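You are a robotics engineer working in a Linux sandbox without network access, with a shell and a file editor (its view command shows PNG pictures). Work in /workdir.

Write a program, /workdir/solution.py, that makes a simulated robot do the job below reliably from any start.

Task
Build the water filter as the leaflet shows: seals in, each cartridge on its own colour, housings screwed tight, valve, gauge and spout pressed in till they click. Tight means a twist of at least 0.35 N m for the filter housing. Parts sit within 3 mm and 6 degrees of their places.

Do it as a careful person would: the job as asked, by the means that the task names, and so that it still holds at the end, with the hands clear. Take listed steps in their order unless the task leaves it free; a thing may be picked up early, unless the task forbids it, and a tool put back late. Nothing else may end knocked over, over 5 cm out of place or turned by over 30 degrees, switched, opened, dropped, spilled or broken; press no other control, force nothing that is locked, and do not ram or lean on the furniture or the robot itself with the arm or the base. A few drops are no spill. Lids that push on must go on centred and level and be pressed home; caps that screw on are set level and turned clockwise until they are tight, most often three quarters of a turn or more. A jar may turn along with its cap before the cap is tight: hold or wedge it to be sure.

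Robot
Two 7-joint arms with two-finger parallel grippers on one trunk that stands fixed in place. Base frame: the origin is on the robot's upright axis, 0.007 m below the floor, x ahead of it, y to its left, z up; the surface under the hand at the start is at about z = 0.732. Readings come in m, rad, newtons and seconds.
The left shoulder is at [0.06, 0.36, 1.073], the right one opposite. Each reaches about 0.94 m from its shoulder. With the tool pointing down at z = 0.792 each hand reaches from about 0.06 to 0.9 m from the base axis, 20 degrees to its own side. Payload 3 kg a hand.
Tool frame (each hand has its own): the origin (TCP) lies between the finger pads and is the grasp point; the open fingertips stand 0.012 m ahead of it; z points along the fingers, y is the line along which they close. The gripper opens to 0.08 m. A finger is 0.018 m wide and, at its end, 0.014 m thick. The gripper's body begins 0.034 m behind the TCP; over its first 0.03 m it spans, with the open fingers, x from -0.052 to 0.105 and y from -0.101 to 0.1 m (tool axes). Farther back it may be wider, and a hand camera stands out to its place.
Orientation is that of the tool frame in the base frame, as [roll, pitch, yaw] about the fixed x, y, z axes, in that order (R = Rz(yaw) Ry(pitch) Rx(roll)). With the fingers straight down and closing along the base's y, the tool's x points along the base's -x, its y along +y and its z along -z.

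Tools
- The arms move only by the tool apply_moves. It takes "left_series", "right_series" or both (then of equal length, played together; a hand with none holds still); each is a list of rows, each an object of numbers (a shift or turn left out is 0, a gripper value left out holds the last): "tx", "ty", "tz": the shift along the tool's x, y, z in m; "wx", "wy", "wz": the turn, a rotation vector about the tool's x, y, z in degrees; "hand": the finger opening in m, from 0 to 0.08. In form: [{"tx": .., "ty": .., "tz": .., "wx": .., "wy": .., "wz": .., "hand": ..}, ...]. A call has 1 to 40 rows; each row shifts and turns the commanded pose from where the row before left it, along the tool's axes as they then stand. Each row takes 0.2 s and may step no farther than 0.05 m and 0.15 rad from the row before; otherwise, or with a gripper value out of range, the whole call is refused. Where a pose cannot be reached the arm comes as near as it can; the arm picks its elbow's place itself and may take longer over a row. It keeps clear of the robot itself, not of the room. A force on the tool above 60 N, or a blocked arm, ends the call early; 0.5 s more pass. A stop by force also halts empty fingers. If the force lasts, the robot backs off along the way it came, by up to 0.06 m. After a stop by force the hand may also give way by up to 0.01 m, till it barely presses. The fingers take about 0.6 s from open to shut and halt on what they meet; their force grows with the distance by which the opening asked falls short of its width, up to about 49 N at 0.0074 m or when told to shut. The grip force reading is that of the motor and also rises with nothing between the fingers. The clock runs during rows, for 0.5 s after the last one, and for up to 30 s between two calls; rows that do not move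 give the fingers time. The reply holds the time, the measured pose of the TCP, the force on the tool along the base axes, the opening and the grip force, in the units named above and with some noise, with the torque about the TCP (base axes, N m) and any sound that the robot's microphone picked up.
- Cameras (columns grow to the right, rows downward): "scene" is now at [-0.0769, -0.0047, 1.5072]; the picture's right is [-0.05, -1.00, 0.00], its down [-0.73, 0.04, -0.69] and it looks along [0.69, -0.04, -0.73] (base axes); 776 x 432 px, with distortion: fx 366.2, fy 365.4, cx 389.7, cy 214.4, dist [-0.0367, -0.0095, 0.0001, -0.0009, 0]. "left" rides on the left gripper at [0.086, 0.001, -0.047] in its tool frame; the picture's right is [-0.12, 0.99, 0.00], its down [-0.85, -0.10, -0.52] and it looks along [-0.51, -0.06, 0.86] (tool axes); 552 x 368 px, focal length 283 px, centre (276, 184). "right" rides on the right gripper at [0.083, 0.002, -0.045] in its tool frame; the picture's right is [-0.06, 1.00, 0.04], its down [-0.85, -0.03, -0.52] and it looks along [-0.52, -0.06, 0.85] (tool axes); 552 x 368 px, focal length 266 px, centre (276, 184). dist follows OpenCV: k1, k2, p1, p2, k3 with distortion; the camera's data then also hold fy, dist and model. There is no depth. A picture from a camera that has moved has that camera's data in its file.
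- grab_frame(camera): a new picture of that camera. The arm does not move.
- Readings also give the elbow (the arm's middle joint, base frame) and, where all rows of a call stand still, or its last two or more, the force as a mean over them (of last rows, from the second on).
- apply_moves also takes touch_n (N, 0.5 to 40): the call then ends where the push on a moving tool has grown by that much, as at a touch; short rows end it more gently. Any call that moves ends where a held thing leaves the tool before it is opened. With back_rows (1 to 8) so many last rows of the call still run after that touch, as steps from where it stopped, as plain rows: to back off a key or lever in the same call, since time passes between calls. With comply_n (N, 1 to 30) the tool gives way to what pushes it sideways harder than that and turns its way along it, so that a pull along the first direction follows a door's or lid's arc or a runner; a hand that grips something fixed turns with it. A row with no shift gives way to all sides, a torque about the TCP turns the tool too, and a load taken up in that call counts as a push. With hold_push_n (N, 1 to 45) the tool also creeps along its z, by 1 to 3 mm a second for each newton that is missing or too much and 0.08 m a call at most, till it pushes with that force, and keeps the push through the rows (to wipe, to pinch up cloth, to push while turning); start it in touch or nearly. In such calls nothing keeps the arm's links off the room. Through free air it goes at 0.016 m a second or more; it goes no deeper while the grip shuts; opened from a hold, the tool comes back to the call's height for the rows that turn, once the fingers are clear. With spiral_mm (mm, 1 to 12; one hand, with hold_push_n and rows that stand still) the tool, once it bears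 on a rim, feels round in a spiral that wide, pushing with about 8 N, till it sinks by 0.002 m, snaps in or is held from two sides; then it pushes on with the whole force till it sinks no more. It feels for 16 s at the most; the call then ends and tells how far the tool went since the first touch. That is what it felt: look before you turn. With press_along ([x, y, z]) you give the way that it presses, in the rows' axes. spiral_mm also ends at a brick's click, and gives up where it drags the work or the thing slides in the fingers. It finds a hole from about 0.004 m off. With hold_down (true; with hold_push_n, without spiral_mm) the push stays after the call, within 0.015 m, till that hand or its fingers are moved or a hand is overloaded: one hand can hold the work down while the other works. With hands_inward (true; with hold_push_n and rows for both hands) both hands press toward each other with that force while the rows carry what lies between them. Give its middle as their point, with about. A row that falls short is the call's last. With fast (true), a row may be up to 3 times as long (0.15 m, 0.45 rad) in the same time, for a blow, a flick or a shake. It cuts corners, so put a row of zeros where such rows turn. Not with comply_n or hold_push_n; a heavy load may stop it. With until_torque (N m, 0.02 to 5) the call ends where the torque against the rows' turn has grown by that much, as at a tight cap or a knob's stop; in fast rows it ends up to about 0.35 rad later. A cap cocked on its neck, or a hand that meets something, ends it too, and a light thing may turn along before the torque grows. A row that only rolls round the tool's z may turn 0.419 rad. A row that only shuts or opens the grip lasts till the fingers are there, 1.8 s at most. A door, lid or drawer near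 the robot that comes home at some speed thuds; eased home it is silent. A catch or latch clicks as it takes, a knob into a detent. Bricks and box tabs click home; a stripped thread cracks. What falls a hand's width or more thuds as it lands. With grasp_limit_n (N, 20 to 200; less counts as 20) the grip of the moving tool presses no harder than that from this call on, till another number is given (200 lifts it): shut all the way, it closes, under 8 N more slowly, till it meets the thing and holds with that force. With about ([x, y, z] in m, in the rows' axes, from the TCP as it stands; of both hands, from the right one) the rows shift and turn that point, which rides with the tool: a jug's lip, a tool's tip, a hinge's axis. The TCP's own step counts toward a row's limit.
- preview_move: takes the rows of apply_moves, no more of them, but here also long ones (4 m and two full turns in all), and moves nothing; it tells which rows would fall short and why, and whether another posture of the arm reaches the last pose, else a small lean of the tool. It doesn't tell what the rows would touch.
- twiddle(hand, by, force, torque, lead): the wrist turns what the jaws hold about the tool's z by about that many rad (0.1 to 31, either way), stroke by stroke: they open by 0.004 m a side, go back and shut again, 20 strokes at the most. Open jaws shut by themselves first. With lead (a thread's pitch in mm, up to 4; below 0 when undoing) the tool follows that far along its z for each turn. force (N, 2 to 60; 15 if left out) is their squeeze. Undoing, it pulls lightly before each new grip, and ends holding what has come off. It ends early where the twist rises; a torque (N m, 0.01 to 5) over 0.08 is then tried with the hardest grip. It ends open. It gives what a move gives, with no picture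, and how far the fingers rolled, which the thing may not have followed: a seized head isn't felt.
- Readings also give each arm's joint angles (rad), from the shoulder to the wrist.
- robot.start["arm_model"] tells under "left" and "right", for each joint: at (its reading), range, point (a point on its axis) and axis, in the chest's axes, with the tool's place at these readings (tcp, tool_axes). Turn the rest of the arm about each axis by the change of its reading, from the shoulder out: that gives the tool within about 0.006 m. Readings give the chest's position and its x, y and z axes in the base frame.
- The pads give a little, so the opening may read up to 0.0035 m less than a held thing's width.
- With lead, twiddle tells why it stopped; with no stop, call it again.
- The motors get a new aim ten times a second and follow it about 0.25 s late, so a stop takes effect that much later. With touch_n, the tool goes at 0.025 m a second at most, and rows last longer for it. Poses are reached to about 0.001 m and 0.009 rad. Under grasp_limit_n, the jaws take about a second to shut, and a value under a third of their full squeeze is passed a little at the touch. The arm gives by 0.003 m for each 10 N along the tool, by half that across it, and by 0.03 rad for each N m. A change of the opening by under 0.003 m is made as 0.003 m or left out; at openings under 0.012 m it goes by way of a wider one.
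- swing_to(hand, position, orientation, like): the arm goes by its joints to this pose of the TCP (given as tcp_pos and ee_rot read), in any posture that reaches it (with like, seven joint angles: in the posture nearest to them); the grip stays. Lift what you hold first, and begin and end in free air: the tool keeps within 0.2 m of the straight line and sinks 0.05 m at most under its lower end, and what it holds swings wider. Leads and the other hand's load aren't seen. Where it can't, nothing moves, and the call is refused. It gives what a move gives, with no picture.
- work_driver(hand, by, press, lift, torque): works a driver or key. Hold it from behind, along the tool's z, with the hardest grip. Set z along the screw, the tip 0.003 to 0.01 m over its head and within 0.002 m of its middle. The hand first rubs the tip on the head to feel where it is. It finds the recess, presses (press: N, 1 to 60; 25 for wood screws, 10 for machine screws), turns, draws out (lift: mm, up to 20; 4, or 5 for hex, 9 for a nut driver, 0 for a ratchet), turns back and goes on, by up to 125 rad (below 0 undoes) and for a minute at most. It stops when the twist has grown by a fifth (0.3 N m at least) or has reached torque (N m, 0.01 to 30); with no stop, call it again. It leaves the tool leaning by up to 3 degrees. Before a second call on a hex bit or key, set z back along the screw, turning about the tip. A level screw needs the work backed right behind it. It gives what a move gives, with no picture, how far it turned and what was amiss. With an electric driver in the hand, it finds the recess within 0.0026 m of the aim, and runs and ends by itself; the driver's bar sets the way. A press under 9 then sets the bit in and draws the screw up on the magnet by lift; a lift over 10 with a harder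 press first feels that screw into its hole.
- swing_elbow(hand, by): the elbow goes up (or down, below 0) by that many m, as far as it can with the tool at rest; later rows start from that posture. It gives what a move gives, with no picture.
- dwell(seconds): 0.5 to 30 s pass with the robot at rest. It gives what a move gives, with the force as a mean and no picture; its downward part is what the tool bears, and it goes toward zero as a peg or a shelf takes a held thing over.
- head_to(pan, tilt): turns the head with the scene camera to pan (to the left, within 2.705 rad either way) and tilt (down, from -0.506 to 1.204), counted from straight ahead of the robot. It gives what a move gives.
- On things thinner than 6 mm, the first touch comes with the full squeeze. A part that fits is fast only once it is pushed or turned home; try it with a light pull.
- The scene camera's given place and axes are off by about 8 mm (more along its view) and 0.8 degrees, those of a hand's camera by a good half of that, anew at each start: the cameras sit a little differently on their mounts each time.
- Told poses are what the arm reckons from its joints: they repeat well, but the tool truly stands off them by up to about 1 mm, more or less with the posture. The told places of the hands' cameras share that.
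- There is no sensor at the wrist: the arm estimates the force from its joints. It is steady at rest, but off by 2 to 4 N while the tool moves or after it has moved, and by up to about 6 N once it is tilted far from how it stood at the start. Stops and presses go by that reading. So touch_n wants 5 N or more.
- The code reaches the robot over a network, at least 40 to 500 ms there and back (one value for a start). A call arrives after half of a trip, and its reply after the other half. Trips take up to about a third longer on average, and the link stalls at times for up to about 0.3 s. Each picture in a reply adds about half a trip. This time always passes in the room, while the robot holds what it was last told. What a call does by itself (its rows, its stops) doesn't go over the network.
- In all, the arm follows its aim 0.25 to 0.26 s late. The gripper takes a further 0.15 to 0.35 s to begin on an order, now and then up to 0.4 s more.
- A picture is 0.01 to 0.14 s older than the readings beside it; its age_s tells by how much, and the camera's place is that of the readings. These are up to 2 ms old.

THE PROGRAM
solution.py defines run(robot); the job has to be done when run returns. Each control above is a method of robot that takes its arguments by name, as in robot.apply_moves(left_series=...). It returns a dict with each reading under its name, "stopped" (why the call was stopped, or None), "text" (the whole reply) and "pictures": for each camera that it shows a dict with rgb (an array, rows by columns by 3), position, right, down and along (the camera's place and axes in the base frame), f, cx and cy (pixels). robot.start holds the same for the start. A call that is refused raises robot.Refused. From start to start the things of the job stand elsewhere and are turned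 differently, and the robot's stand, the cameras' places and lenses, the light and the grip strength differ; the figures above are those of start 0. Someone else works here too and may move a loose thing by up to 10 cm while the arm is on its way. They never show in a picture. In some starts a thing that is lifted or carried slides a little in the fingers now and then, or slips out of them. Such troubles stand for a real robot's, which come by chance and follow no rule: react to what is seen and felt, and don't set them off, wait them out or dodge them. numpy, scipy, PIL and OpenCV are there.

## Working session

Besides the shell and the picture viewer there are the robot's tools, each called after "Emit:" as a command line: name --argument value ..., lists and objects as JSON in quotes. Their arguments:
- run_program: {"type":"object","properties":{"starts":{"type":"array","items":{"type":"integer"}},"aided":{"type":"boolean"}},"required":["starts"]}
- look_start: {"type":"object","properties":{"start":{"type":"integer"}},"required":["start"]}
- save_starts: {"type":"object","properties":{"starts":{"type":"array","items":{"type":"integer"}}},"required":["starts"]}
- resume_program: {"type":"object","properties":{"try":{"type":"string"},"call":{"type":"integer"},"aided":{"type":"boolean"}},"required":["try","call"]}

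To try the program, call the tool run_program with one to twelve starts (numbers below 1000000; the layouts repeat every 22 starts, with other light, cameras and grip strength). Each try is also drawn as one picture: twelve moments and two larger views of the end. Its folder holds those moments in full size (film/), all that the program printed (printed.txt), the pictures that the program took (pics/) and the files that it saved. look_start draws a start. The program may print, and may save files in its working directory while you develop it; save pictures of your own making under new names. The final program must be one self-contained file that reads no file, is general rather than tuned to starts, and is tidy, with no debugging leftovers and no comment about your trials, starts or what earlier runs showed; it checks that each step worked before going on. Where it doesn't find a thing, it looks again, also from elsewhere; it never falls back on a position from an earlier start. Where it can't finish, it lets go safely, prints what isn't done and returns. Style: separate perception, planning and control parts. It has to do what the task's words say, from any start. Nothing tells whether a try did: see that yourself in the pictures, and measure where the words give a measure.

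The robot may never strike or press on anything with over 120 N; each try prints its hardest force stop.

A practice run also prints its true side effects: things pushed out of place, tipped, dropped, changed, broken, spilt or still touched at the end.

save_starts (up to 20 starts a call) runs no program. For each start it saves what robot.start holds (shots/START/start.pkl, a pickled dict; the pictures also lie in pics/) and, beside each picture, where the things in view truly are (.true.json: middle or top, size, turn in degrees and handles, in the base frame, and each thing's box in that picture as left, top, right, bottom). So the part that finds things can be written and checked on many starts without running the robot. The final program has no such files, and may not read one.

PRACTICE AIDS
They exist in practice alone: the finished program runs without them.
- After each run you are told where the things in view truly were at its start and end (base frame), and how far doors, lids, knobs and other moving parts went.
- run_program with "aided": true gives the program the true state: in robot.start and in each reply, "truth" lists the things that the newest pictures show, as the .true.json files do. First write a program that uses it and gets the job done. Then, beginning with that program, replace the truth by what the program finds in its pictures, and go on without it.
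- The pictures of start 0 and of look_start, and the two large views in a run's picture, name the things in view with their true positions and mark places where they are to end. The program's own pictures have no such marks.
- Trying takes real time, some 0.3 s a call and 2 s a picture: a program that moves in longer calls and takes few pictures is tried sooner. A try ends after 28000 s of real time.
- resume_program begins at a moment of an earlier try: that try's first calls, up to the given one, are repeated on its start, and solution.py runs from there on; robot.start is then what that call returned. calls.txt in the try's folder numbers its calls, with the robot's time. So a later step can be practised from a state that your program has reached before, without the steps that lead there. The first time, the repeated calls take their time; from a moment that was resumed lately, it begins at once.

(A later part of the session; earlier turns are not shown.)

```bash
cd /workdir; cat src/u_scout.py src/t_rig.py
```

```text
class Mover:
    """Takes the arms through free space."""

    def __init__(self, rig, planner):
        self.rig, self.planner = rig, planner

    def follow(self, hand, joints, tool=None):
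        route = self.planner.route(hand, joints)
        for index, posture in enumerate(route or (), 1):
            self.rig.swing(hand, posture, tool if index == len(route) else None)
        return route is not None

    def park(self, hand):
        limb, rest = self.rig.limbs[hand], self.planner.rest_posture(hand)
        return limb.arm.travel(limb.joints, rest) < 0.05 or self.follow(hand, rest)

    def go(self, hand, joints, tool, then=()):
        """Goes to a posture. The other arm makes way, also for the postures that come then."""
        limbs = self.rig.limbs
        crowded = ball_gap(limbs[hand].balls(np.vstack([joints, *then])), limbs[other(hand)].balls()).min() < 0.012
        if crowded or not self.follow(hand, joints, tool):
            if not (self.park(other(hand)) and self.follow(hand, joints, tool)):
                raise Failure(f"the {hand} arm finds no way")


NOMINAL_TABLE = 0.73
WHOLE_TABLE, WORK_AREA = ((0.22, -0.95), (1.2, 0.95)), ((0.25, -0.72), (1.05, 0.65))
STOCK = {BLOCK: 1, SEAL: 3, REST: 1, HOUSING: 3, **dict.fromkeys(CARTRIDGES.values(), 1), VALVE: 1, GAUGE: 1, SPOUT: 1}
SLIDES = np.array([np.eye(4), *pose(9 * MM * np.array([EX, -EX, EZ, -EZ, 2 * EZ])), *turned(EY, np.array(both_ways(12, 24)) * DEG)])
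BARRELS = (HOUSING, *CARTRIDGES.values())


def in_hand(limb):
    lean = 1 if limb.load.kind in BARRELS else 3
    return Unknown(limb.load, (5, 1, 5), (lean, 8, lean), limb.tool)


def held_frame(limb):
    """The pose of a load in the tool's frame. A barrel's axis can only lie midway between the pads."""
    frame = inverse(limb.grasp.frame)
    if limb.load.kind in BARRELS:
        frame = pose(axes=rotation(np.cross(frame[:3, 2], unit(frame[:3, 2] * (1, 0, 1))))) @ frame
        frame[1, 3] = 0
    return frame


class Scout:
    """Takes pictures with the hands' cameras and keeps the world in step with them."""

    def __init__(self, rig, tactician, mover):
        self.rig, self.tactician, self.mover = rig, tactician, mover
        self.planner, self.world = tactician.planner, tactician.world
        self.cameras = {hand: Camera(inverse(limb.tool) @ camera_pose(rig.robot.start["pictures"][hand]))
                        for hand, limb in rig.limbs.items()}

    def view(self, hand):
        limb, camera, picture = self.rig.limbs[hand], self.cameras[hand], self.rig.picture(hand)
        limb.put(camera_pose(picture) @ inverse(camera.mount))
        bare = replace(self.rig.limbs[other(hand)], load=None)
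        return View(picture, camera, np.vstack([carried(limb.tool, finger_balls(limb.opening)), bare.balls()]))

    def post(self, hand, points, **wishes):
        """Brings a hand's camera to where it sees the points; tells whether that could be done."""
        stop = self.planner.viewpoint(hand, points, self.cameras[hand].mount, **wishes)
        return stop is not None and self.mover.follow(hand, stop.joints[0], stop.tools[0])

    def eye(self, hand):
        return self.rig.limbs[hand].tool @ self.cameras[hand].mount

    def survey(self, scatter=0.0):
        """Views from above that cover the table."""
        views = []
        for hand, side in zip(HANDS, (1, -1)):
            self.mover.park(other(hand))
            for x, y in ((0.55, 0.62), (0.45, 0.36), (0.8, 0.36), (0.8, 0.1), (0.45, 0.1)):
                point = (x, side * y - 0.04, self.world.table) + scatter * heading(self.planner.random.uniform(-np.pi, np.pi))
                if self.post(hand, [point], distance=0.43, elevation=85 * DEG):
                    views.append(self.view(hand))
        return views

    def circle(self, hand, points, distance, elevations):
        """Views of some points from several sides, with the camera turned several ways."""
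        views, sides, rights = [], [], []
        self.mover.park(other(hand))
        for elevation in elevations:
            if self.post(hand, points, distance=distance, elevation=elevation * DEG, unlike=sides, unrolled=rights):
                views.append(self.view(hand))
                sides.append(place(self.eye(hand)) - np.mean(points, axis=0))
                rights.append(self.eye(hand)[:3, 0])
        return views

    def circle_base(self):
        points = apply(self.world.base.pose, list(SOCKETS.values())) + COLLAR_TOP * EZ
        return [view for hand in HANDS[::-1] for view in self.circle(hand, points, 0.23, (35, 45, 75))]

    def circle_spot(self, spot, distance):
        hand = min(HANDS, key=lambda hand: norm(self.rig.limbs[hand].arm.shoulder - spot))
        return self.circle(hand, [np.minimum(spot, (9, 9, self.world.table + 0.07))], distance, (85, 55, 55))

    def calibrate(self, views, height, *reaches):
        """Finds how the cameras truly sit on the hands, by the base, whose height is in doubt by so much."""
        base, told = self.world.base, [Unknown(camera, 4, 0.4) for camera in self.cameras.values()]
        for reach in reaches:
            fit([on_table(base, 15, 8, height, base.kind.wobble), *told], views, self.world.things, reach * MM)
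        level, base.pose = base.pose[2, 3], raised(base.pose, self.world.table - base.pose[2, 3])
        self.world.set_table(level)
        return [View(view.picture, view.camera, view.balls) for view in views]

    def find_base(self, views):
        """Finds the base, and with it the table's height and how the cameras sit; tells whether it was found."""
        world, results = self.world, []
        world.things, level = [], world.table
        for _, base in Search(views, world, *WORK_AREA).candidates(BASE, [0])[:4]:
            world.things, world.table = [base], level
            for camera in self.cameras.values():
                camera.pose = np.eye(4)
            fit([on_table(base, 30, height=12)], views, [], 25 * MM)
            self.calibrate(views, 12, 15, 5)
            results.append((credit(base, views, []), base, [camera.pose for camera in self.cameras.values()]))
        trust, base, poses = max(results, key=score_of, default=(0, None, None))
        if trust > DOUBTFUL:
            world.things, world.table = [base], base.pose[2, 3]
            for camera, frame in zip(self.cameras.values(), poses):
                camera.pose = frame
        return trust > DOUBTFUL

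    def feel_table(self):
        """Finds the table's exact height by a light touch with the fingertips."""
        rig, world, hold = self.rig, self.world, self.tactician.probe()
        if hold:
            rig.grip(hold.hand, hold.grasp.opening)
            self.mover.go(hold.hand, hold.joints[0], hold.tools[0], hold.joints)
            rig.line(hold.hand, raised(hold.tools[1], 12 * MM), touch_n=BUMP)
            if rig.feel(hold.hand, raised(hold.tools[1], -14 * MM), step=1.2 * MM):
                rig.bear_down(hold.hand, 5)
                error = rig.limbs[hold.hand].tool[2, 3] - hold.tools[1][2, 3]
                world.set_table(world.table + error * (abs(error) < 7 * MM))
            rig.line(hold.hand, hold.tools[0])

    def take_stock(self):
        """Finds everything on the table."""
        world, views = self.world, []
        for hand, tool in self.rig.aims.items():
            if tool[2, 3] < world.table + 0.35:
                self.rig.line(hand, raised(tool, world.table + 0.36 - tool[2, 3]))
        for scatter in (0, 0.08, 0.12):
            world.things, world.table = [Thing(UNSEEN, pose(NOMINAL_TABLE * EZ))], NOMINAL_TABLE
            views += self.survey(scatter)
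            for camera in self.cameras.values():
                camera.grey = table_colour([view for view in views if view.camera is camera], world.table)
            if self.find_base(views):
                break
        else:
            raise Failure("the base is not to be seen")
        self.find_missing(self.calibrate(views, 12, 3))
        world.mark_extent()
        views = self.calibrate(self.circle_base() + views, 12, 6, 3)
        self.feel_table()
        views, world.things = self.calibrate(views, 0.01, 3, 2), [world.base]
        self.find_missing(views)
        world.mark_extent()

    def review(self, spot, seat):
        """Finds everything anew, with a closer look at one spot; gives the part that sits in the seat, if one does."""
        world = self.world
        mouth = place(seat.frame(world.base, seat.mouth))
        close = self.circle_spot(mouth, 0.28)
        views = close + (self.circle_spot(spot, 0.33) if norm((spot - mouth)[:2]) > 0.1 else []) + self.survey(scatter=0.05)
        base, world.things = world.base, []
        self.find_again(base, views, 0.2)
        world.things = [base, *world.mounted]
        world.follow_base()
        self.refresh(base, views)
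        self.find_missing(views)
        trust, part = Search(close, world, *WORK_AREA).in_seat(seat)
        complete = len(world.all_of(seat.kind)) == STOCK[seat.kind]
        rival = min(world.loose(seat.kind), key=lambda thing: credit(thing, views, world.things)) if complete else None
        if trust > (credit(rival, views, world.things) if rival else DOUBTFUL):
            world.forget(rival)
            world.things.append(part)
            return part
        self.track_down(seat.kind, views, spot)
        return next((seal for seal in world.loose(SEAL) if seat.kind is SEAL and seat.distance(base, seal) < 16 * MM), None)

    def track_down(self, kind, views, spot):
        """Makes sure from close by of the loose things of a kind, and looks round a spot and elsewhere for one that is missing."""
        world = self.world
        for thing in world.loose(kind):
            if credit(thing, views, world.things) < CERTAIN:
                self.relocate(thing)
        for point in [(*spot[:2], world.table), *Search(views, world, *WORK_AREA).patches(kind, 3)]:
            if len(world.all_of(kind)) < STOCK[kind]:
                self.relocate(Thing(kind, flat_pose(*point[:2], world.table, 0.0) @ kind.rests[0]))

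    def find_again(self, thing, views, reach):
        """Looks round the place where a thing was and moves it to where it is; tells whether it was found."""
        search, kind = Search(views, self.world, thing.middle - reach, thing.middle + reach), thing.kind
        trust, found = search.best([(1, replace(thing))], tilt=3 * kind.wobble)
        trust, found = max((1.2 * trust, found), search.find(kind), key=score_of)
        if trust < 0.8 * CERTAIN and kind not in (BASE, SPOUT):
            odd_trust, odd = search.tumbled(kind)
            trust, found = max((trust, found), (0.75 * odd_trust, odd), key=score_of)
        there = trust > (DOUBTFUL if kind is SPOUT else 0.75 * LIKELY)
        thing.pose = found.pose if there else thing.pose
        return there

    def relocate(self, thing):
        """Finds a loose part anew from close by, or forgets it; tells whether it was found."""
        views = self.circle_spot(thing.middle, 0.18 + thing.kind.reach)
        self.world.forget(thing)
        there = self.find_again(thing, views, 0.11)
        if there:
            self.world.things.append(thing)
        return there

    def find_missing(self, views):
        world = self.world
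        self.find_leaflets(views, CERTAIN)
        for kind, count in STOCK.items():
            for _ in range(count - len(world.all_of(kind))):
                search = Search(views, world, *WORK_AREA)
                trust, thing = search.find(kind)
                if kind is SPOUT and world.all_of(BLOCK):
                    holes = world.all_of(BLOCK)[0].pose @ turned(EZ, circle(2)) @ SPOUT_IN_BLOCK
                    trust, thing = max((0.8 * trust, thing), search.best([(1, Thing(SPOUT, frame)) for frame in holes], tilt=3), key=score_of)
                if trust > DOUBTFUL:
                    world.things.append(thing)
        self.find_leaflets(views, LIKELY)
        world.clutter = Search(views, world, *WHOLE_TABLE).clutter()

    def find_leaflets(self, views, least):
        """Finds the first leaflet, and the second if it has the least credit."""
        for needed in (LIKELY, least)[len(self.world.all_of(LEAFLET)):]:
            trust, leaflet = Search(views, self.world, *WHOLE_TABLE).find(LEAFLET)
            if trust > needed:
                self.world.things.append(leaflet)

    def refresh(self, thing, views, height=1.0):
        """Brings the pose of a thing that lies on the table or sits on the base up to date."""
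        world = self.world
        if thing in world.mounted:
            self.refresh(world.base, views)
            fit([on_table(thing, 1, 15, height, 2)], views, world.things, 4 * MM)
            world.mount(thing)
        else:
            fit_resting(thing, views, world.things, 8 * MM)
            world.follow_base()
        if credit(thing, views, world.things) < UNLIKELY:
            raise Failure(f"the {thing.kind.name} is not where it was")

    def base_turn(self, hands, seat, most):
        """Finds how far the base has been turned clockwise about a seat, by the given angle at most; zero if it is hidden."""
        world, views, before = self.world, [self.view(hand) for hand in hands], self.world.base.pose

        def try_out(frame):
            world.move_base(frame)
            return credit(world.base, views, world.things), frame

        angles = np.arange(0, max(most, 0) + 2 * DEG, 1.5 * DEG)
        trust, frame = max(map(try_out, before @ pose(seat.spot) @ turned(EZ, -angles) @ pose(-seat.spot)), key=score_of)
        try_out(frame if trust > 0.7 * DOUBTFUL else before)
        if trust > 0.7 * DOUBTFUL:
            self.refresh(world.base, views)
        return angle_about(EZ, world.base.pose[:3, 0], before[:3, 0])

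    def watch(self, hold, seat):
        """Brings the free hand's camera to where it sees a part enter its seat; tells whether that could be done."""
        heights = mm(2, 14, 80, 120) if seat.kind is HOUSING else mm(2, 14)
        points = place(seat.frame(self.world.base, seat.mouth)) + heights[:, None] * EZ
        own_view = place(hold.tools[1] @ self.cameras[hold.hand].mount) - points[0]
        return self.post(other(hold.hand), points, elevation=28 * DEG, work=hold.joints, unlike=[own_view, hold.tools[1][:3, 0]])

    def measure_load(self, hand, watched):
        """Measures how a hand holds its load, which may have slid, and where the base stands against it."""
        limb, world = self.rig.limbs[hand], self.world
        views = [self.view(camera) for camera in [other(hand)] * watched + [hand]]
        load, found = limb.load, []
        for frame in limb.tool @ SLIDES @ held_frame(limb):
            load.pose = frame
            fit([in_hand(limb)], views, world.things, 5 * MM)
            trust = np.mean([support(load, [view], world.things) for view in views]) * (0.4 + likeness(load, views, world.things))
            shift, turn = gap(limb.grasp.frame, inverse(load.pose) @ limb.tool)
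            found.append((trust * np.exp(-shift / 0.08 - turn / (90 * DEG)), load.pose))
        trust, load.pose = max(found, key=score_of)
        if trust < UNLIKELY:
            raise Failure(f"the {load.kind.name} is not to be seen in the fingers")
        self.refresh(world.base, views)
        unknowns = [in_hand(limb), on_table(world.base, 5, 3, 1.5, 0.01)]
        if watched:
            views[0].camera = replace(views[0].camera)
            unknowns.append(Unknown(views[0].camera, 0.8, 0.1))
        fit(unknowns, views, world.things, 3 * MM)
        load.pose, world.base.pose = raised(np.array([load.pose, world.base.pose]), world.table - world.base.pose[2, 3])
        world.follow_base()
        limb.grasp = replace(limb.grasp, frame=inverse(load.pose) @ limb.tool)
        return views

    def inspect(self, part, seat):
        """Measures from two sides how a part sits in its seat."""
        hand = min(HANDS, key=lambda hand: norm(place(self.rig.limbs[hand].tool) - part.middle))
        views = [self.view(hand)]
        top = apply(part.pose, part.kind.corners.max(0) * EZ)
        if self.post(hand, [top], distance=0.16, elevation=80 * DEG, unlike=[place(self.eye(hand)) - top]):
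            views.append(self.view(hand))
        self.refresh(part, views, height=5)
        if not seat.holds(self.world.base, part):
            raise Failure(f"the {seat.name} stands askew")
        if part.kind is GAUGE:
            turn = dial_turn(part, views)
            if turn is None:
                raise Failure("the gauge's needle is not to be seen")
            part.pose = part.pose @ turned(EZ, turn)
            self.world.mount(part)


# ======================================================================================
# Control
# ======================================================================================

ROW_SHIFT, ROW_TURN, ROW_ROLL, CALL_ROWS = 0.045, 0.14, 0.41, 40
GIVE = 0.15 * MM
FEEL, BUMP = 8.0, 12.0
EMPTY = 1.5 * MM


class Refusal(Failure):
    """The robot would not do what it was told."""


def plain(values):
    return [float(value) for value in values]


def row(shift=(0, 0, 0), turn=(0, 0, 0)):
    return dict(zip(("tx", "ty", "tz", "wx", "wy", "wz"), plain([*shift, *np.degrees(turn)])))


def rows_between(start, end, step=ROW_SHIFT):
    distance, angle = gap(start, end)
    poses = blend(start, end, np.linspace(0, 1, int(max(distance / step, angle / ROW_TURN)) + 2))
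    return [row(place(move), rotvec(move[:3, :3])) for move in inverse(poses[:-1]) @ poses[1:]]


class Rig:
    """The robot's controls in terms of poses; keeps the limbs up to date with every reply."""

    def __init__(self, robot):
        self.robot, self.clicks = robot, 0
        self.limbs = {hand: Limb(Arm(robot.start, hand), None, None, 0.0) for hand in HANDS}
        self.note(robot.start)
        self.aims = {hand: limb.tool for hand, limb in self.limbs.items()}

    def note(self, reply):
        self.reply = reply
        self.clicks += any("heard" in line and ("snap" in line or "click" in line) for line in reply["text"].lower().splitlines())
        for hand, limb in self.limbs.items():
            limb.joints, limb.opening = np.array(reply[f"{hand}_joint angles"]), reply[f"{hand}_width"]
            limb.put(pose(reply[f"{hand}_tcp_pos"], Rotation.from_euler("xyz", reply[f"{hand}_ee_rot"]).as_matrix()))

    def force(self, hand):
        return np.array(self.reply[f"{hand}_contact_force"])

    def call(self, name, **arguments):
        try:
            self.note(getattr(self.robot, name)(**arguments))
        except self.robot.Refused as refusal:
            raise Refusal(f"{name} was refused: {refusal}") from None
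        for hand, limb in self.limbs.items():
            if limb.load and (limb.opening < EMPTY or "left the tool" in str(self.reply["stopped"])):
                lost, limb.load, limb.opening, self.aims[hand] = limb.load, None, 0.0, limb.tool
                raise Failure(f"the {lost.kind.name} slipped out of the fingers")
        return self.reply["stopped"]

    def swing(self, hand, joints, tool=None, splits=4):
        """Goes to a posture by the joints, in pieces short enough for the hand and its load to keep to the planned way."""
        limb = self.limbs[hand]
        tool = limb.arm.tool(joints) if tool is None else tool
        way = place(limb.arm.tool(limb.joints + np.linspace(0, 1, 9)[:, None] * (joints - limb.joints)))
        bulge = norm(np.cross(way - way[0], unit(way[-1] - way[0]))).max()
        dip, most = min(way[0, 2], way[-1, 2]) - way[:, 2].min(), 0.95 if limb.load else np.inf
        if bulge < 0.12 and dip < 0.03 and np.abs(joints - limb.joints).max() < most and self.try_swing(hand, joints, tool):
            self.aims[hand] = limb.tool if self.reply["stopped"] else tool
        elif not splits:
            self.line(hand, tool)
        else:
            self.swing(hand, (limb.joints + joints) / 2, None, splits - 1)
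            self.swing(hand, joints, tool, splits - 1)
        if self.reply["stopped"]:
            raise Failure(f"the {hand} arm was stopped on its way: {self.reply['stopped']}")

    def try_swing(self, hand, joints, tool):
        try:
            self.call("swing_to", hand=hand, position=plain(place(tool)), like=plain(joints),
                      orientation=plain(Rotation.from_matrix(tool[:3, :3]).as_euler("xyz")))
        except Refusal:
            return False
        return True

    def play(self, hand, rows, **options):
        """Runs rows and tells why they were stopped, if they were."""
        for start in range(0, len(rows), CALL_ROWS):
            if self.call("apply_moves", **{f"{hand}_series": rows[start:start + CALL_ROWS]}, **options):
                break
        return self.reply["stopped"]

    def line(self, hand, *goals, step=ROW_SHIFT, **options):
        """Moves the tool straight from pose to pose and tells why it was stopped, if it was."""
        rows = [piece for start, end in zip((self.aims[hand], *goals), goals) for piece in rows_between(start, end, step)]
        stopped = self.play(hand, rows, **options)
        self.aims[hand] = self.limbs[hand].tool if stopped else goals[-1]
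        return stopped

    def feel(self, hand, goal, force=FEEL, step=ROW_SHIFT):
        """Moves the tool straight to a pose or till it touches something. A touch counts once it comes twice at one place."""
        for _ in range(5):
            before = self.limbs[hand].tool
            if not self.line(hand, goal, step=step, touch_n=force):
                return False
            if gap(before, self.limbs[hand].tool)[0] < 1.5 * MM:
                break
        return True

    def aim_for(self, hand, goal):
        """The aim that brings the tool to a nearby pose, given the little by which it now misses its aim."""
        return goal @ inverse(self.limbs[hand].tool) @ self.aims[hand]

    def feel_for_hole(self, hand, width):
        limb = self.limbs[hand]
        self.play(hand, [{}] * 3, hold_push_n=8, spiral_mm=width / MM, press_along=plain(-limb.tool[2, :3]))
        self.aims[hand] = limb.tool

    def bear_down(self, hand, force):
        """Presses with a tool that points down and is held where it is."""
        aim = self.aims[hand]
        self.line(hand, raised(aim, self.limbs[hand].tool[2, 3] - aim[2, 3] - 3.3 * GIVE * force))

    def press(self, hand, goal, force):
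        """Pushes a tool that points down towards a pose with about the given force."""
        self.line(hand, raised(goal, -2.3 * GIVE * force), step=2.5 * MM, touch_n=force)

    def press_till_click(self, hand):
        """Presses a gripped part straight down, harder step by step and yielding sideways; tells whether it clicked."""
        limb, start, idle, clicks = self.limbs[hand], self.aims[hand], self.force(hand), self.clicks
        origin, slant = place(limb.tool), -EZ
        for depth in np.arange(4, 40, 2.5) * MM:
            if self.line(hand, shifted(start, depth * slant)) or self.clicks > clicks or norm(self.force(hand)) > 50:
                break
            slant = slant + (GIVE * (self.force(hand) - idle) + origin - place(limb.tool)) * (1, 1, 0) / depth
        self.line(hand, raised(start, limb.tool[2, 3] - origin[2]))
        return self.clicks > clicks

    def roll(self, hand, angle, step=ROW_ROLL, **options):
        """Rolls the tool about its own axis; tells how far it got and why it was stopped, if it was."""
        limb, count = self.limbs[hand], int(abs(angle) / step) + 1
        tool, wrist = limb.tool, limb.joints[6]
        stopped = self.play(hand, [row(turn=angle / count * EZ)] * count, **options)
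        about_right = np.sign(angle) * abs(limb.joints[6] - wrist)
        rolled = about_right + wrap(angle_about(tool[:3, 2], tool[:3, 0], limb.tool[:3, 0]) - about_right)
        self.aims[hand] = limb.tool if stopped else self.aims[hand] @ turned(EZ, angle)
        return rolled, stopped

    def grip(self, hand, opening, **options):
        self.play(hand, [{"hand": float(np.clip(opening, 0, MAX_OPENING))}], **options)
        return self.limbs[hand].opening

    def picture(self, camera):
        return self.robot.grab_frame(camera=camera)["pictures"][camera]
```

```bash
cd /workdir; cat src/c_things.py src/f_world.py; cat dev/q1.py dev/q6.py
```

```text
# ======================================================================================
# Models: the things
# ======================================================================================

DOWN = np.diag([-1.0, 1.0, -1.0, 1.0])

# Red, green and blue as multiples of the table's.
PALETTE = {"table": (1, 1, 1), "white": (2.1, 2.05, 2.1), "black": (0.35, 0.35, 0.35), "blue": (0.55, 0.85, 1.55),
           "red": (1.4, 0.6, 0.6), "orange": (1.7, 1.0, 0.5), "wood": (1.5, 1.15, 0.88), "brass": (1.35, 1.05, 0.55),
           "paper": (1.8, 1.75, 1.75), "clear": (1, 1, 1), "metal": (1, 1, 1)}
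COLOURS, TONES = list(PALETTE), np.array(list(PALETTE.values()))


def post(z0, z1, radius, colour, x=0, y=0, bore=0, rims=(-1, 1)):
    """An upright cylinder, given in millimetres."""
    return Cylinder(mm(x, y, z0), mm(x, y, z1), radius * MM, colour, bore * MM, rims)


def lying(tilt, height, roll=0.0):
    """The pose of a thing that lies with its axis tipped towards +x and its origin at the given height."""
    return pose(height * EZ) @ turned(EY, tilt) @ turned(EZ, roll)


@dataclass(eq=False)
class Grasp:
    """The tool's pose on a thing. To take a flat thing it aims lower by the sink, so that the fingertips touch down."""
    frame: np.ndarray
    width: float
    opening: float
    cost: float = 0.0
    sink: float = 0.0

    @property
    def tilt(self):
        return angle_between(self.frame[:3, 2], -EZ)

    @property
    def release(self):
        """The opening at which the fingers just let go."""
        return min(self.width + 8 * MM, 2.05 * self.width, MAX_OPENING)


def grasps_at(point, width, turns, tilts, short=0.0, cost=0.0, play=9, lean=0):
    """Grasps whose fingers close level round a point; in millimetres and degrees.

    At no turn they close along y. A tilt takes the hand away from the thing's z axis, and it stays short of that axis.
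    A lean turns all of this about x.
    """
    centre = pose(mm(*point)) @ turned(EX, lean * DEG)
    return [Grasp(centre @ turned(EZ, turn * DEG) @ pose(np.sign(tilt) * short * MM * EX) @ turned(EY, tilt * DEG) @ DOWN,
                  width * MM, min((width + 2 * play) * MM, MAX_OPENING), cost + 0.3 * abs(tilt * DEG))
            for turn, tilt in itertools.product(turns, tilts)]


def both_ways(*values):
    return sorted({sign * value for value in values for sign in (-1, 1)})


def wall_grasps():
    """Pinches on a seal's wall, with the lowest corner of the fingers level with its underside."""
    result = []
    for side, tilt in itertools.product((-1, 1), np.array(both_ways(0, 12, 24, 36)) * DEG):
        corner = 7 * np.tanh(tilt / (15 * DEG))
        height = 0.8 + (9 - abs(corner)) * abs(np.sin(tilt))
        frame = pose(mm(0, side * 25.5, height)) @ turned(EY, tilt) @ DOWN @ pose(mm(corner, 0, -12))
        result.append(Grasp(frame, 6 * MM, 16 * MM, 8 * tilt ** 2, 1.8 * MM))
    return result


def valve_grasps(turns, tilts, **options):
    """Grasps between the end of the valve's outlet and the far side of its body."""
    result = []
    for turn in turns:
        across = heading((turn % 180 + 90) * DEG)
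        outlet, body = np.array([-24, 5.5 * np.sign(across[1].round(6)), 0]), -9 * across
        result += grasps_at((outlet + body) / 2 + 36 * EZ, (outlet - body) @ across, (turn,), tilts, play=7, **options)
    return result


@dataclass(eq=False)
class Kind:
    """What a thing looks like, how it may rest on the table and how it may be held. Its origin is at its foot."""
    name: str
    solids: list
    rests: list
    holds: list = field(default_factory=list)
    round: bool = False
    usual: int = 2
    wobble: float = 0.01
    bulk: list = field(default_factory=list)

    def __post_init__(self):
        self.rests = [shifted(rest, -apply(rest, self.middle) * (1, 1, 0)) for rest in self.rests]

    @cached_property
    def balls(self):
        return np.vstack([solid.balls() for solid in self.solids])

    @cached_property
    def middle(self):
        return (self.balls[:, :3].min(0) + self.balls[:, :3].max(0)) / 2

    @cached_property
    def corners(self):
        points, radii = self.balls[:, :3], self.balls[:, 3:]
        return np.array(list(itertools.product(*zip((points - radii).min(0), (points + radii).max(0)))))

    @cached_property
    def reach(self):
        return (norm(self.balls[:, :3] - self.middle) + 1.5 * self.balls[:, 3]).max()

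    @cached_property
    def mark(self):
        """The solid whose colour tells most."""
        return min(self.solids, key=lambda solid: solid.colour == "white")

    @cached_property
    def grain(self):
        """How finely it has to be searched for."""
        return max(2.5 * MM, self.reach / 28)

    def distance(self, points):
        return np.min([solid.distance(points) for solid in self.solids + self.bulk], axis=0)

    def lowest(self, frame):
        """The height of its lowest point."""
        return min(solid.lowest(frame) for solid in self.solids)

    def room(self, balls):
        return (self.distance(balls[..., :3]) - balls[..., 3]).min(-1)

    @cached_property
    def grasps(self):
        """The holds at which nothing but the pads touches the thing."""
        return [grasp for grasp in self.holds
                if self.room(carried(grasp.frame, finger_balls(grasp.width + 3 * MM))) > -1.2 * MM
                and self.room(carried(grasp.frame, np.vstack([PALM_BALLS, CAMERA_BALLS]))) > 3 * MM]

    def spins(self, frame, count=72):
        """All poses that mean the same for this kind."""
        return frame @ turned(EZ, circle(count if self.round else 1))


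SOCKETS = {"black": mm(0, 22, 0), "white": mm(-86, 22, 0), "orange": mm(86, 22, 0)}
PORTS = {"valve": mm(-115, -44, 0), "gauge": mm(-43, -44, 0), "spout": mm(115, -44, 0)}
COLLAR_TOP, REST_TOP, HOUSING_HEIGHT = mm(42, 14, 128)


def base_solids():
    solids = [RoundedBox(mm(-134.5, -63.5, 4), mm(134.5, 63.5, 28), 4 * MM, "white")]
    for colour, (x, y, _) in SOCKETS.items():
        solids += [post(28, 42, 36, "white", x / MM, y / MM, bore=31.3, rims=(1,)), post(28, 47.5, 6.2, colour, x / MM, y / MM)]
    return solids + [post(28, 44, 10.8, colour, x / MM, y / MM) for colour, (x, y, _) in zip(("blue", "black", "metal"), PORTS.values())]


def spout_solids():
    bend = [mm(30 - 30 * np.cos(angle), 0, 121.5 + 30 * np.sin(angle)) for angle in np.linspace(0, np.pi, 9)]
    line = [mm(0, 0, 48), *bend, mm(60, 0, 113)]
    return ([post(0, 18, 4.75, "metal"), post(18, 48, 9, "metal")]
            + [Cylinder(a, b, 4.5 * MM, "metal", rims=()) for a, b in zip(line, line[1:])])


ALL_ROUND = range(0, 360, 30)
ANY_TILT = both_ways(0, 10, 20, 30, 42, 54, 66, 78, 90)
SOME_TILT = both_ways(20, 30, 42, 54, 66)
STEEP_TILT = both_ways(42, 54, 66, 78, 90, 105, 120)
FROM_BELOW = both_ways(105, 120, 135, 148)

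BASE = Kind("base", base_solids(), [np.eye(4)],
            [grasp for x in (0, -86, 86) for grasp in
             grasps_at((x, 22, 44), 72, range(0, 360, 15), both_ways(0, 12, 24, 36), cost=abs(x) / 100)]
            + [grasp for port in PORTS.values() for grasp in
               grasps_at(port / MM + 45 * EZ, 21.6, range(0, 360, 20), both_ways(0, 18, 36), cost=2.5)])
SEAL = Kind("seal", [post(0, 4, 28.5, "red", bore=22.5)], [pose(REST_TOP * EZ), np.eye(4)], wall_grasps(), round=True)
CARTRIDGES = {colour: Kind(f"{colour} cartridge", [post(0, 100, 19.5, colour, bore=7)], [np.eye(4), lying(np.pi / 2, 19.5 * MM)],
                           grasps_at((0, 0, 86), 39, (0,), ANY_TILT, play=12)
                           + grasps_at((0, 0, 92), 39, (0,), STEEP_TILT, short=9, cost=0.8)
                           + grasps_at((0, 0, 60), 39, (0,), STEEP_TILT, cost=0.3, play=12), round=True, usual=1)
              for colour in SOCKETS}
HOUSING = Kind("housing", [post(108, 126.5, 28.3, "blue"), post(126.5, 128, 26.5, "blue", rims=()),
                           post(12, 15, 28.7, "blue", bore=27.5), post(0, 108, 28.5, "clear", rims=(-1,))],
               [lying(np.pi / 2, 28.7 * MM), np.eye(4), lying(np.pi, HOUSING_HEIGHT)],
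               grasps_at((0, 0, 119), 58, (0,), ANY_TILT, short=2, play=11)
               + [grasp for height in (95, 70) for grasp in
                  grasps_at((0, 0, height), 57.4, (0,), STEEP_TILT, short=6, cost=0.2, play=11)]
               + grasps_at((0, 0, 30), 57.4, (0,), FROM_BELOW, short=6, cost=1.5, play=11), round=True)
VALVE = Kind("valve", [post(0, 18, 4.75, "white"), post(18, 45, 9, "white"), Box(mm(-16, -3.5, 46), mm(7, 3.5, 53), "blue"),
                       Cylinder(mm(-24, 0, 35), mm(-7, 0, 35), 5.5 * MM, "white", rims=(-1,))],
             [lying(np.pi / 2, 9 * MM, side * np.pi / 2) for side in (-1, 1)] + [lying(np.pi / 2, 9 * MM)],
             grasps_at((0, 0, 36), 18, (0, 180), ANY_TILT) + grasps_at((0, 0, 36), 18, (0, 180), STEEP_TILT, short=6.5, cost=0.2)
             + valve_grasps((90, 270), ANY_TILT, cost=0.2) + valve_grasps((90, 270), STEEP_TILT, short=6.5, cost=0.3)
             + grasps_at((0, 0, 36), 18, both_ways(17, 163), SOME_TILT, cost=0.6)
             + valve_grasps(both_ways(45, 60, 75, 105, 120, 135), SOME_TILT, cost=0.9)
             + valve_grasps((90, 270), both_ways(135, 148), short=6.5, cost=0.8)
             + grasps_at((0, 0, 6), 9.5, (0, 90, 180, 270), both_ways(78, 90) + FROM_BELOW, short=6.5, cost=0.8, play=7))
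GAUGE = Kind("gauge", [post(25, 43, 17, "black"), post(43, 43.5, 15.3, "white", rims=(1,)), post(0, 18, 4.75, "brass"),
                       post(18, 25, 7.6, "brass")],
             [lying(66 * DEG, 4.3 * MM), lying(np.pi / 2, 17 * MM), lying(np.pi, 43.5 * MM)],
             grasps_at((0, 0, 36), 34, (0,), ANY_TILT + both_ways(105, 120))
             + grasps_at((0, 0, 35), 34, (0,), STEEP_TILT, short=6, cost=0.4, play=6)
             + grasps_at((0, -22, 34), 18.5, (0, 180), both_ways(0, 15, 30), short=6, cost=1, play=7, lean=90), round=True)
DIAL_MARKS = mm(0, 0, 43.5) + MM * np.vstack([np.arange(2, 11)[:, None] * heading(210 * DEG),
                                              11.8 * heading(np.arange(-30, 211, 30) * DEG)])
SPOUT = Kind("spout", spout_solids(), [lying(np.pi / 2, 8 * MM, side * np.pi / 2) for side in (-1, 1)],
             grasps_at((0, 0, 127), 9, (0, 180), both_ways(0, 15, 30, 45))
             + grasps_at((0, 0, 112), 9, ALL_ROUND, STEEP_TILT, cost=0.4)
             + grasps_at((0, 0, 36), 18, ALL_ROUND, STEEP_TILT, short=7, cost=0.4), wobble=1)
BLOCK = Kind("block", [Box(mm(-22, -100, 4), mm(22, 100, 22), "wood"), Box(mm(-30, -100, 0), mm(30, 100, 4), "wood")], [np.eye(4)])
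SPOUT_IN_BLOCK = pose(mm(0, 70, 4)) @ turned(EY, 3 * DEG)
REST = Kind("rest", [Box(mm(-125, -12.5, 0), mm(125, 12.5, 14), "wood")], [np.eye(4)])
BOARD = pose(mm(0, -96, 1)) @ turned(EX, -29.5 * DEG)
LEAFLET = Kind("leaflet", [Box(mm(-210, 0, 0), mm(210, 2, 303), "paper", BOARD),
                           Box(mm(-210, -94, 0), mm(210, 96, 2), "paper")], [np.eye(4)],
               bulk=[Box(mm(-140, -30, 0), mm(140, 0, 240), "paper", pose(mm(0, 96, 0)) @ turned(EX, 10 * DEG))])
UNSEEN = Kind("space not yet seen", [Box((0.22, -0.9, 0), (1.4, 0.9, 0.29), "clear")], [np.eye(4)])


@dataclass(eq=False)
class Thing:
    kind: Kind
    pose: np.ndarray

    @property
    def middle(self):
        return apply(self.pose, self.kind.middle)

    def overlaps(self, thing):
        if thing.kind is self.kind and norm(thing.middle - self.middle) < 0.65 * self.kind.reach:
            return True
        balls = carried(inverse(thing.pose) @ self.pose, self.kind.balls)
        return np.mean(thing.kind.distance(balls[:, :3]) < np.maximum(balls[:, 3] - 8 * MM, 0.5 * MM)) > 0.12


@dataclass(eq=False)
class Seat:
    """Where a part belongs on the base.

    The heights are those of its foot: at the end, where it comes to rest by itself, where it enters, and where it is clear.
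    """
    name: str
    kind: Kind
    spot: np.ndarray
    home: float
    loose: float
    mouth: float
    clear: float

    def frame(self, base, height):
        return base.pose @ pose(self.spot + height * EZ)

    def distance(self, base, thing):
        """How far a thing's middle is from this seat's axis."""
        return norm((thing.middle - place(self.frame(base, 0)))[:2])

    def holds(self, base, part):
        """Tells whether a part stands upright in this seat, at whatever depth."""
        miss = inverse(self.frame(base, 0)) @ part.pose
        return norm(miss[:2, 3]) < 3.2 * MM and angle_between(miss[:3, 2], EZ) < 6 * DEG


FITTINGS = (VALVE, GAUGE, SPOUT)
SEATS = ([Seat(f"seal at the {colour} spigot", SEAL, spot, *mm(28, 41.5, 43, 100)) for colour, spot in SOCKETS.items()]
         + [Seat(f"{colour} cartridge", CARTRIDGES[colour], spot, *mm(28, 28, 50, 135)) for colour, spot in SOCKETS.items()]
         + [Seat(f"housing over the {colour} cartridge", HOUSING, spot, *mm(32, 38, 41, 150)) for colour, spot in SOCKETS.items()]
         + [Seat(kind.name, kind, PORTS[kind.name], *mm(27, 29.5, 44, 100)) for kind in FITTINGS])


class World:
    """What is known of the table and the things on it."""

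    def __init__(self, table):
        self.table, self.things, self.clutter, self.extent = table, [], None, None
        self.mounted = {}

    def all_of(self, *kinds):
        return [thing for thing in self.things if thing.kind in kinds]

    def loose(self, kind):
        return [thing for thing in self.all_of(kind) if thing not in self.mounted]

    def forget(self, thing):
        self.things = [known for known in self.things if known is not thing]

    @property
    def base(self):
        return self.all_of(BASE)[0]

    def set_table(self, height):
        """Corrects the table's height, and with it that of all things."""
        for thing in self.things:
            thing.pose = raised(thing.pose, height - self.table)
        self.table = height

    def mount(self, thing):
        """From now on the thing goes wherever the base goes."""
        self.mounted[thing] = inverse(self.base.pose) @ thing.pose

    def move_base(self, frame):
        self.base.pose = frame
        self.follow_base()

    def follow_base(self):
        for thing, frame in self.mounted.items():
            thing.pose = self.base.pose @ frame

    def mark_extent(self):
        """Notes the area between the things as a part of the table that is surely there."""
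        self.extent = Delaunay(np.vstack([apply(thing.pose, thing.kind.corners)[:, :2] for thing in self.things]))

    def on_table(self, points):
        """Tells for each point whether it lies well within the known part of the table."""
        return (self.extent.find_simplex((points[..., None, :] + 0.04 * heading(circle(8)))[..., :2]) >= 0).all(-1)

    def ground_distance(self, points, table=True):
        """Distance from the low things that have no model, and from the table."""
        height = points[..., 2] - self.table
        distance = height if table else np.full(height.shape, np.inf)
        return distance if self.clutter is None else np.minimum(distance, self.clutter.distance(points, height))

    def visible(self, points, eyes, balls, slack):
        """Tells for each point whether nothing known hides it from its eye; slack is the depth to which it may lie in a body."""
        depth, _ = cast(self.things, eyes, points - eyes)
        return (depth > 1 - slack / norm(points - eyes)) & ~hidden_by_balls(eyes, points, balls)


def cast(things, eyes, rays, through=None):
    """For each ray the parameter at which it meets the first solid, and the number of that solid's colour.

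    The rays pass through the clear parts of one thing only.
    """
    eyes, along = np.broadcast_to(eyes, rays.shape), unit(rays)
    depth, colour = np.full(len(rays), np.inf), np.zeros(len(rays), int)
    for thing in things:
        offset = thing.middle - eyes
        near = np.nonzero((offset * offset).sum(1) - (offset * along).sum(1) ** 2 < thing.kind.reach ** 2)[0]
        local = inverse(thing.pose)
        origin, ray = apply(local, eyes[near]), rays[near] @ local[:3, :3].T
        for solid in thing.kind.solids if len(near) else ():
            if solid.colour != "clear" or thing is not through:
                hit = solid.first_hit(origin, ray)
                first = hit < depth[near]
                depth[near[first]], colour[near[first]] = hit[first], COLOURS.index(solid.colour)
    return depth, colour
from worlds import *
for n in map(int,sys.argv[1:]):
    w,P=world(n); T=Tactician(P); out=[]; t0=time.time(); done=[]
    for i,seat in enumerate(SEATS):
        seats=[s for s in SEATS[i:] if s.kind in (FITTINGS if i>8 else (HOUSING,))]
        if i in(0,9,10,11): out.append('H%.1f'%T.hardship(w.base.pose[None],seats)[0])
        h=T.drag(done[6] if i>6 else w.base,seats)
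        if h:
          f=h.tools[-2]@inverse(h.tools[1])@w.base.pose; g=gap(f,w.base.pose); w.move_base(f); out.append('DRAG%d %.0f/%.0f c%.1f ->%.1f'%(i,g[0]*1e3,g[1]/DEG,h.cost,T.hardship(f[None],seats)[0]))
        ts=[t for t in w.all_of(seat.kind) if t not in done]
        for t in sorted(ts,key=lambda t:-T.taking(t).costs.min()) if seat.kind is HOUSING else ts:
            h,D=T.pick(t,seat,0)
            if h: break
        s=f"{seat.kind.name[:2]}:"+(f"{h.hand[0]}{np.degrees(h.grasp.tilt):.0f}/{(D or h).cost:.1f}" if h else f"X")+'D'*bool(D)
        t.pose=seat.frame(w.base,seat.home); done.append(t); w.mount(t)
        if t.kind is HOUSING:
            try: h,ang=T.stroke(t,-4.3,[g for g in t.kind.grasps if g.tilt<.01]); s+=f"[{-ang:.1f}/{h.cost:.1f}]" if h.cost>1.1 else ''
            except Failure: s+='[X]'
        if t.kind in FITTINGS or t.kind is HOUSING or not h or h.cost>1.5: out.append(s)
    print(n,' '.join(out),'t%.0f'%(time.time()-t0),flush=True)
"""q6.py n kind [index]: why a thing cannot be taken"""
from worlds import *
def why(w,P,t,grasps=None,frames=None):
    grasps=grasps or t.kind.grasps; frames=t.kind.spins(t.pose) if frames is None else frames
    tools=frames[:,None]@np.array([g.frame for g in grasps])
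    paths=np.stack([backed(tools,APPROACH),backed(tools,APPROACH/2),tools,shifted(tools,LIFT/2*EZ),shifted(tools,LIFT*EZ)],2).reshape(-1,5,4,4)
    op=np.tile([g.opening for g in grasps],len(frames))
    hc=P.hand_cost(paths,op[:,None],(t,),(),t.kind.lowest(frames[0]))
    print(t.kind.name,t.middle,'axis',t.pose[:3,2],'hand ok',np.isfinite(hc).sum(),'of',len(hc))
    for h,l in P.limbs.items():
        o=l.arm.solve(paths[:,::2].reshape(-1,4,4)).reshape(len(paths),3,-1,7); st=l.arm.strain(o); ik=np.isfinite(st.max(1)).any(1); ok=ik&np.isfinite(hc)
        c=P.stops(h,paths[:,::2],hc)[1]
        print(' ',h,'dist %.3f'%norm(t.middle-l.arm.shoulder),'ik at',np.isfinite(st[:,1]).any(1).sum(),'ik all',ik.sum(),'both',ok.sum(),'final',np.isfinite(c).sum(),c.min())
        if ok.any() and not np.isfinite(c).any():
            q=o[ok].swapaxes(1,2)[np.isfinite(st.max(1))[ok]]; print('   best arm room',P.arm_room(h,q).min(1).max())
if __name__=='__main__':
  for a in sys.argv[1:]:
    n,k=a.split(':'); w,P=world(int(n))
    if k in('valve','gauge'): w.things=[t for t in w.things if t.kind not in (HOUSING,*CARTRIDGES.values())]
    if k=='housing': w.things=[t for t in w.things if t.kind not in CARTRIDGES.values()]
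    for t in [t for t in w.things if k in t.kind.name]: why(w,P,t)
```

```bash
cd /workdir; python dev/lint.py 2>&1 | tail -20; cd dev; cat worlds.py; OMP_NUM_THREADS=1 python q6.py 9:valve
```

```text
unused local table_colour points
unused local leaflet_probes up
unused local genexpr side
unused local distance height
unused local distance cells
unused local via_postures line
unused local rest_posture side
unused local __init__ leaving
unused local overreach frames
unused local overreach shoulders
unused local line step
unused local circle_base points
unused local make_reachable kinds
arity 433 self.limits.mean(1)
arity 1786 self.standing_cost(base, ways[:, 2:], 6 * MM, 30 * MM, self.world.mounted).mean(1)
arity 887 self.balanced.mean(-1)
arity 1137 green.reshape(marks.shape[:-1]).mean(-1)
arity 1302 balls[:, 3].mean()
arity 1324 kind.mark.balls()[:, :3].mean(0)
[(2184, 142)]
from vis import *
KINDS={k.name:k for k in [BASE,SEAL,HOUSING,VALVE,GAUGE,SPOUT,BLOCK,REST,LEAFLET,*CARTRIDGES.values()]}
def world(n):
    d=pickle.load(open(f'/workdir/data/w{n}.pkl','rb')); w=World(d['table']); w.things=[Thing(KINDS[k],p) for k,p in d['things']]
    w.clutter=Clutter(Grid((.22,-.95),(1.2,.95),.005),{}); w.clutter.gaps=d['gaps']
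    limbs={h:Limb(Arm(d['start'],h),np.array(d['start'][h+'_joint angles']),None,.08) for h in HANDS}
    P=Planner(w,limbs); w.mark_extent()
    for h,l in limbs.items(): l.joints=P.rest_posture(h); l.tool=l.arm.tool(l.joints)
    return w,P
if __name__=='__main__':
  for n in map(int,sys.argv[1:]):
    d,cams,views=survey(n); w=World(.727); lo,hi=(.22,-.95),(1.2,.95)
    s,base=Search(views,w,lo,hi).find(BASE,2,height=12)
    for r in (15,5): fit([on_table(base,15,8,12,.2)]+[Unknown(cams[h],3,.3) for h in HANDS],views,[],r*MM)
    w.table=base.pose[2,3]; w.things.append(base)
    for kind in (LEAFLET,BLOCK,SEAL,SEAL,SEAL,REST,HOUSING,HOUSING,HOUSING,*CARTRIDGES.values(),VALVE,GAUGE,SPOUT,LEAFLET):
        S=Search(views,w,*((lo,hi) if kind is LEAFLET else ((.25,-.72),(1.05,.65))))
        if kind is SPOUT: s,t=S.best([(1,Thing(SPOUT,w.all_of(BLOCK)[0].pose@turned(EZ,a)@SPOUT_IN_BLOCK)) for a in (0,np.pi)],tilt=3)
        else: s,t=S.find(kind,12 if 'black' in kind.name else 5)
        if t is not None and (kind is not LEAFLET or s>.28): w.things.append(t)
    w.clutter=Search(views,w,lo,hi).clutter()
    pickle.dump(dict(table=w.table,things=[(t.kind.name,t.pose) for t in w.things],gaps=w.clutter.gaps,start=d['start']),open(f'/workdir/data/w{n}.pkl','wb'))
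valve [0.4126 0.1364 0.7408] axis [ 0.3185 -0.9479 -0.0001] hand ok 0 of 332
  left dist 0.534 ik at 263 ik all 217 both 0 final 0 inf
  right dist 0.694 ik at 234 ik all 207 both 0 final 0 inf
```

```bash
cd /workdir/dev; cat /tmp/map.py; ls /workdir /workdir/shots 2>/dev/null | head -80
```

```text
import sys; sys.path.insert(0,'/workdir/dev')
from worlds import *
ims=[]
for n in map(int,sys.argv[1:]):
    w,P=world(n); g=Grid((0,-.75),(1.1,.65),.0025); im=np.full(g.shape+(3,),200,np.uint8)
    for h in (.02,.1):
        pts=g.points(w.table+h); im[w.ground_distance(pts,False)<0]=(120,120,120) if h<.05 else (60,60,60)
    for t in w.things:
        for h in (.005,.02,.05,.1,.2):
            im[t.kind.distance(apply(inverse(t.pose),g.points(w.table+h)))<.002]={'base':(255,255,255),'housing':(255,100,0),'seal':(0,0,255),'valve':(255,0,255),'gauge':(0,160,0),'leaflet':(150,220,220),'black cartridge':(0,0,0),'orange cartridge':(0,140,255),'white cartridge':(255,255,200)}.get(t.kind.name,(60,110,160))
    for l in P.limbs.values():
        c=((l.arm.shoulder[:2]-g.low)/g.step).astype(int)[::-1]; cv2.circle(im,tuple(map(int,c)),int(.78/g.step),(0,0,0))
    cv2.polylines(im,[((w.extent.points[np.array(s)]-g.low)/g.step).astype(np.int32)[:,::-1] for s in w.extent.convex_hull],False,(0,255,0))
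    im=im[::-1,::-1].copy(); cv2.putText(im,str(n),(5,25),0,1,(0,0,0),2); ims.append(im)
cv2.imwrite('/workdir/dev/a.png',np.vstack([np.hstack(ims[i:i+2]) for i in range(0,len(ims),2)]))
/workdir:
data
dev
pics
runs
shots
solution.py
src
start0

/workdir/shots:
0
1
10
11
12
13
14
15
16
17
18
19
2
20
21
22
29
3
31
35
4
41
42
44
5
51
57
6
64
7
8
9
```

Emit:
look_start --start 9

```text
t: 0.0
left_tcp_pos: [0.5907, 0.2096, 1.0174]
left_ee_rot: [3.141, 0.0, -3.141]
left_contact_force: [0.0, 0.0, 0.0]
left_ft_torque: [0.0, 0.0, 0.0]
left_width: 0.0801
left_grip_force: 0.1
left_joint angles: [0.19, 0.07, 0.086, 2.128, -0.007, 0.944, 0.281]
left_elbow: [0.161, 0.333, 1.3829]
right_tcp_pos: [0.5491, -0.2894, 1.0787]
right_ee_rot: [3.141, 0.0, -3.142]
right_contact_force: [0.0, 0.0, 0.0]
right_ft_torque: [0.0, 0.0, 0.0]
right_width: 0.0801
right_grip_force: 0.1
right_joint angles: [0.082, -0.164, 0.058, 2.238, 0.01, 1.068, 0.134]
right_elbow: [0.089, -0.3531, 1.3982]
chest position: [-0.0001, 0.0001, 1.073]
chest axes: [[1.0, 0.0, 0.0], [0.0, 1.0, 0.0], [0.0, 0.0, 1.0]]
head pan, tilt: [0.031, 0.862]
pictures: runs/036_start9/pics/000_scene.png, runs/036_start9/pics/000_right.png, runs/036_start9/pics/000_left.png
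```

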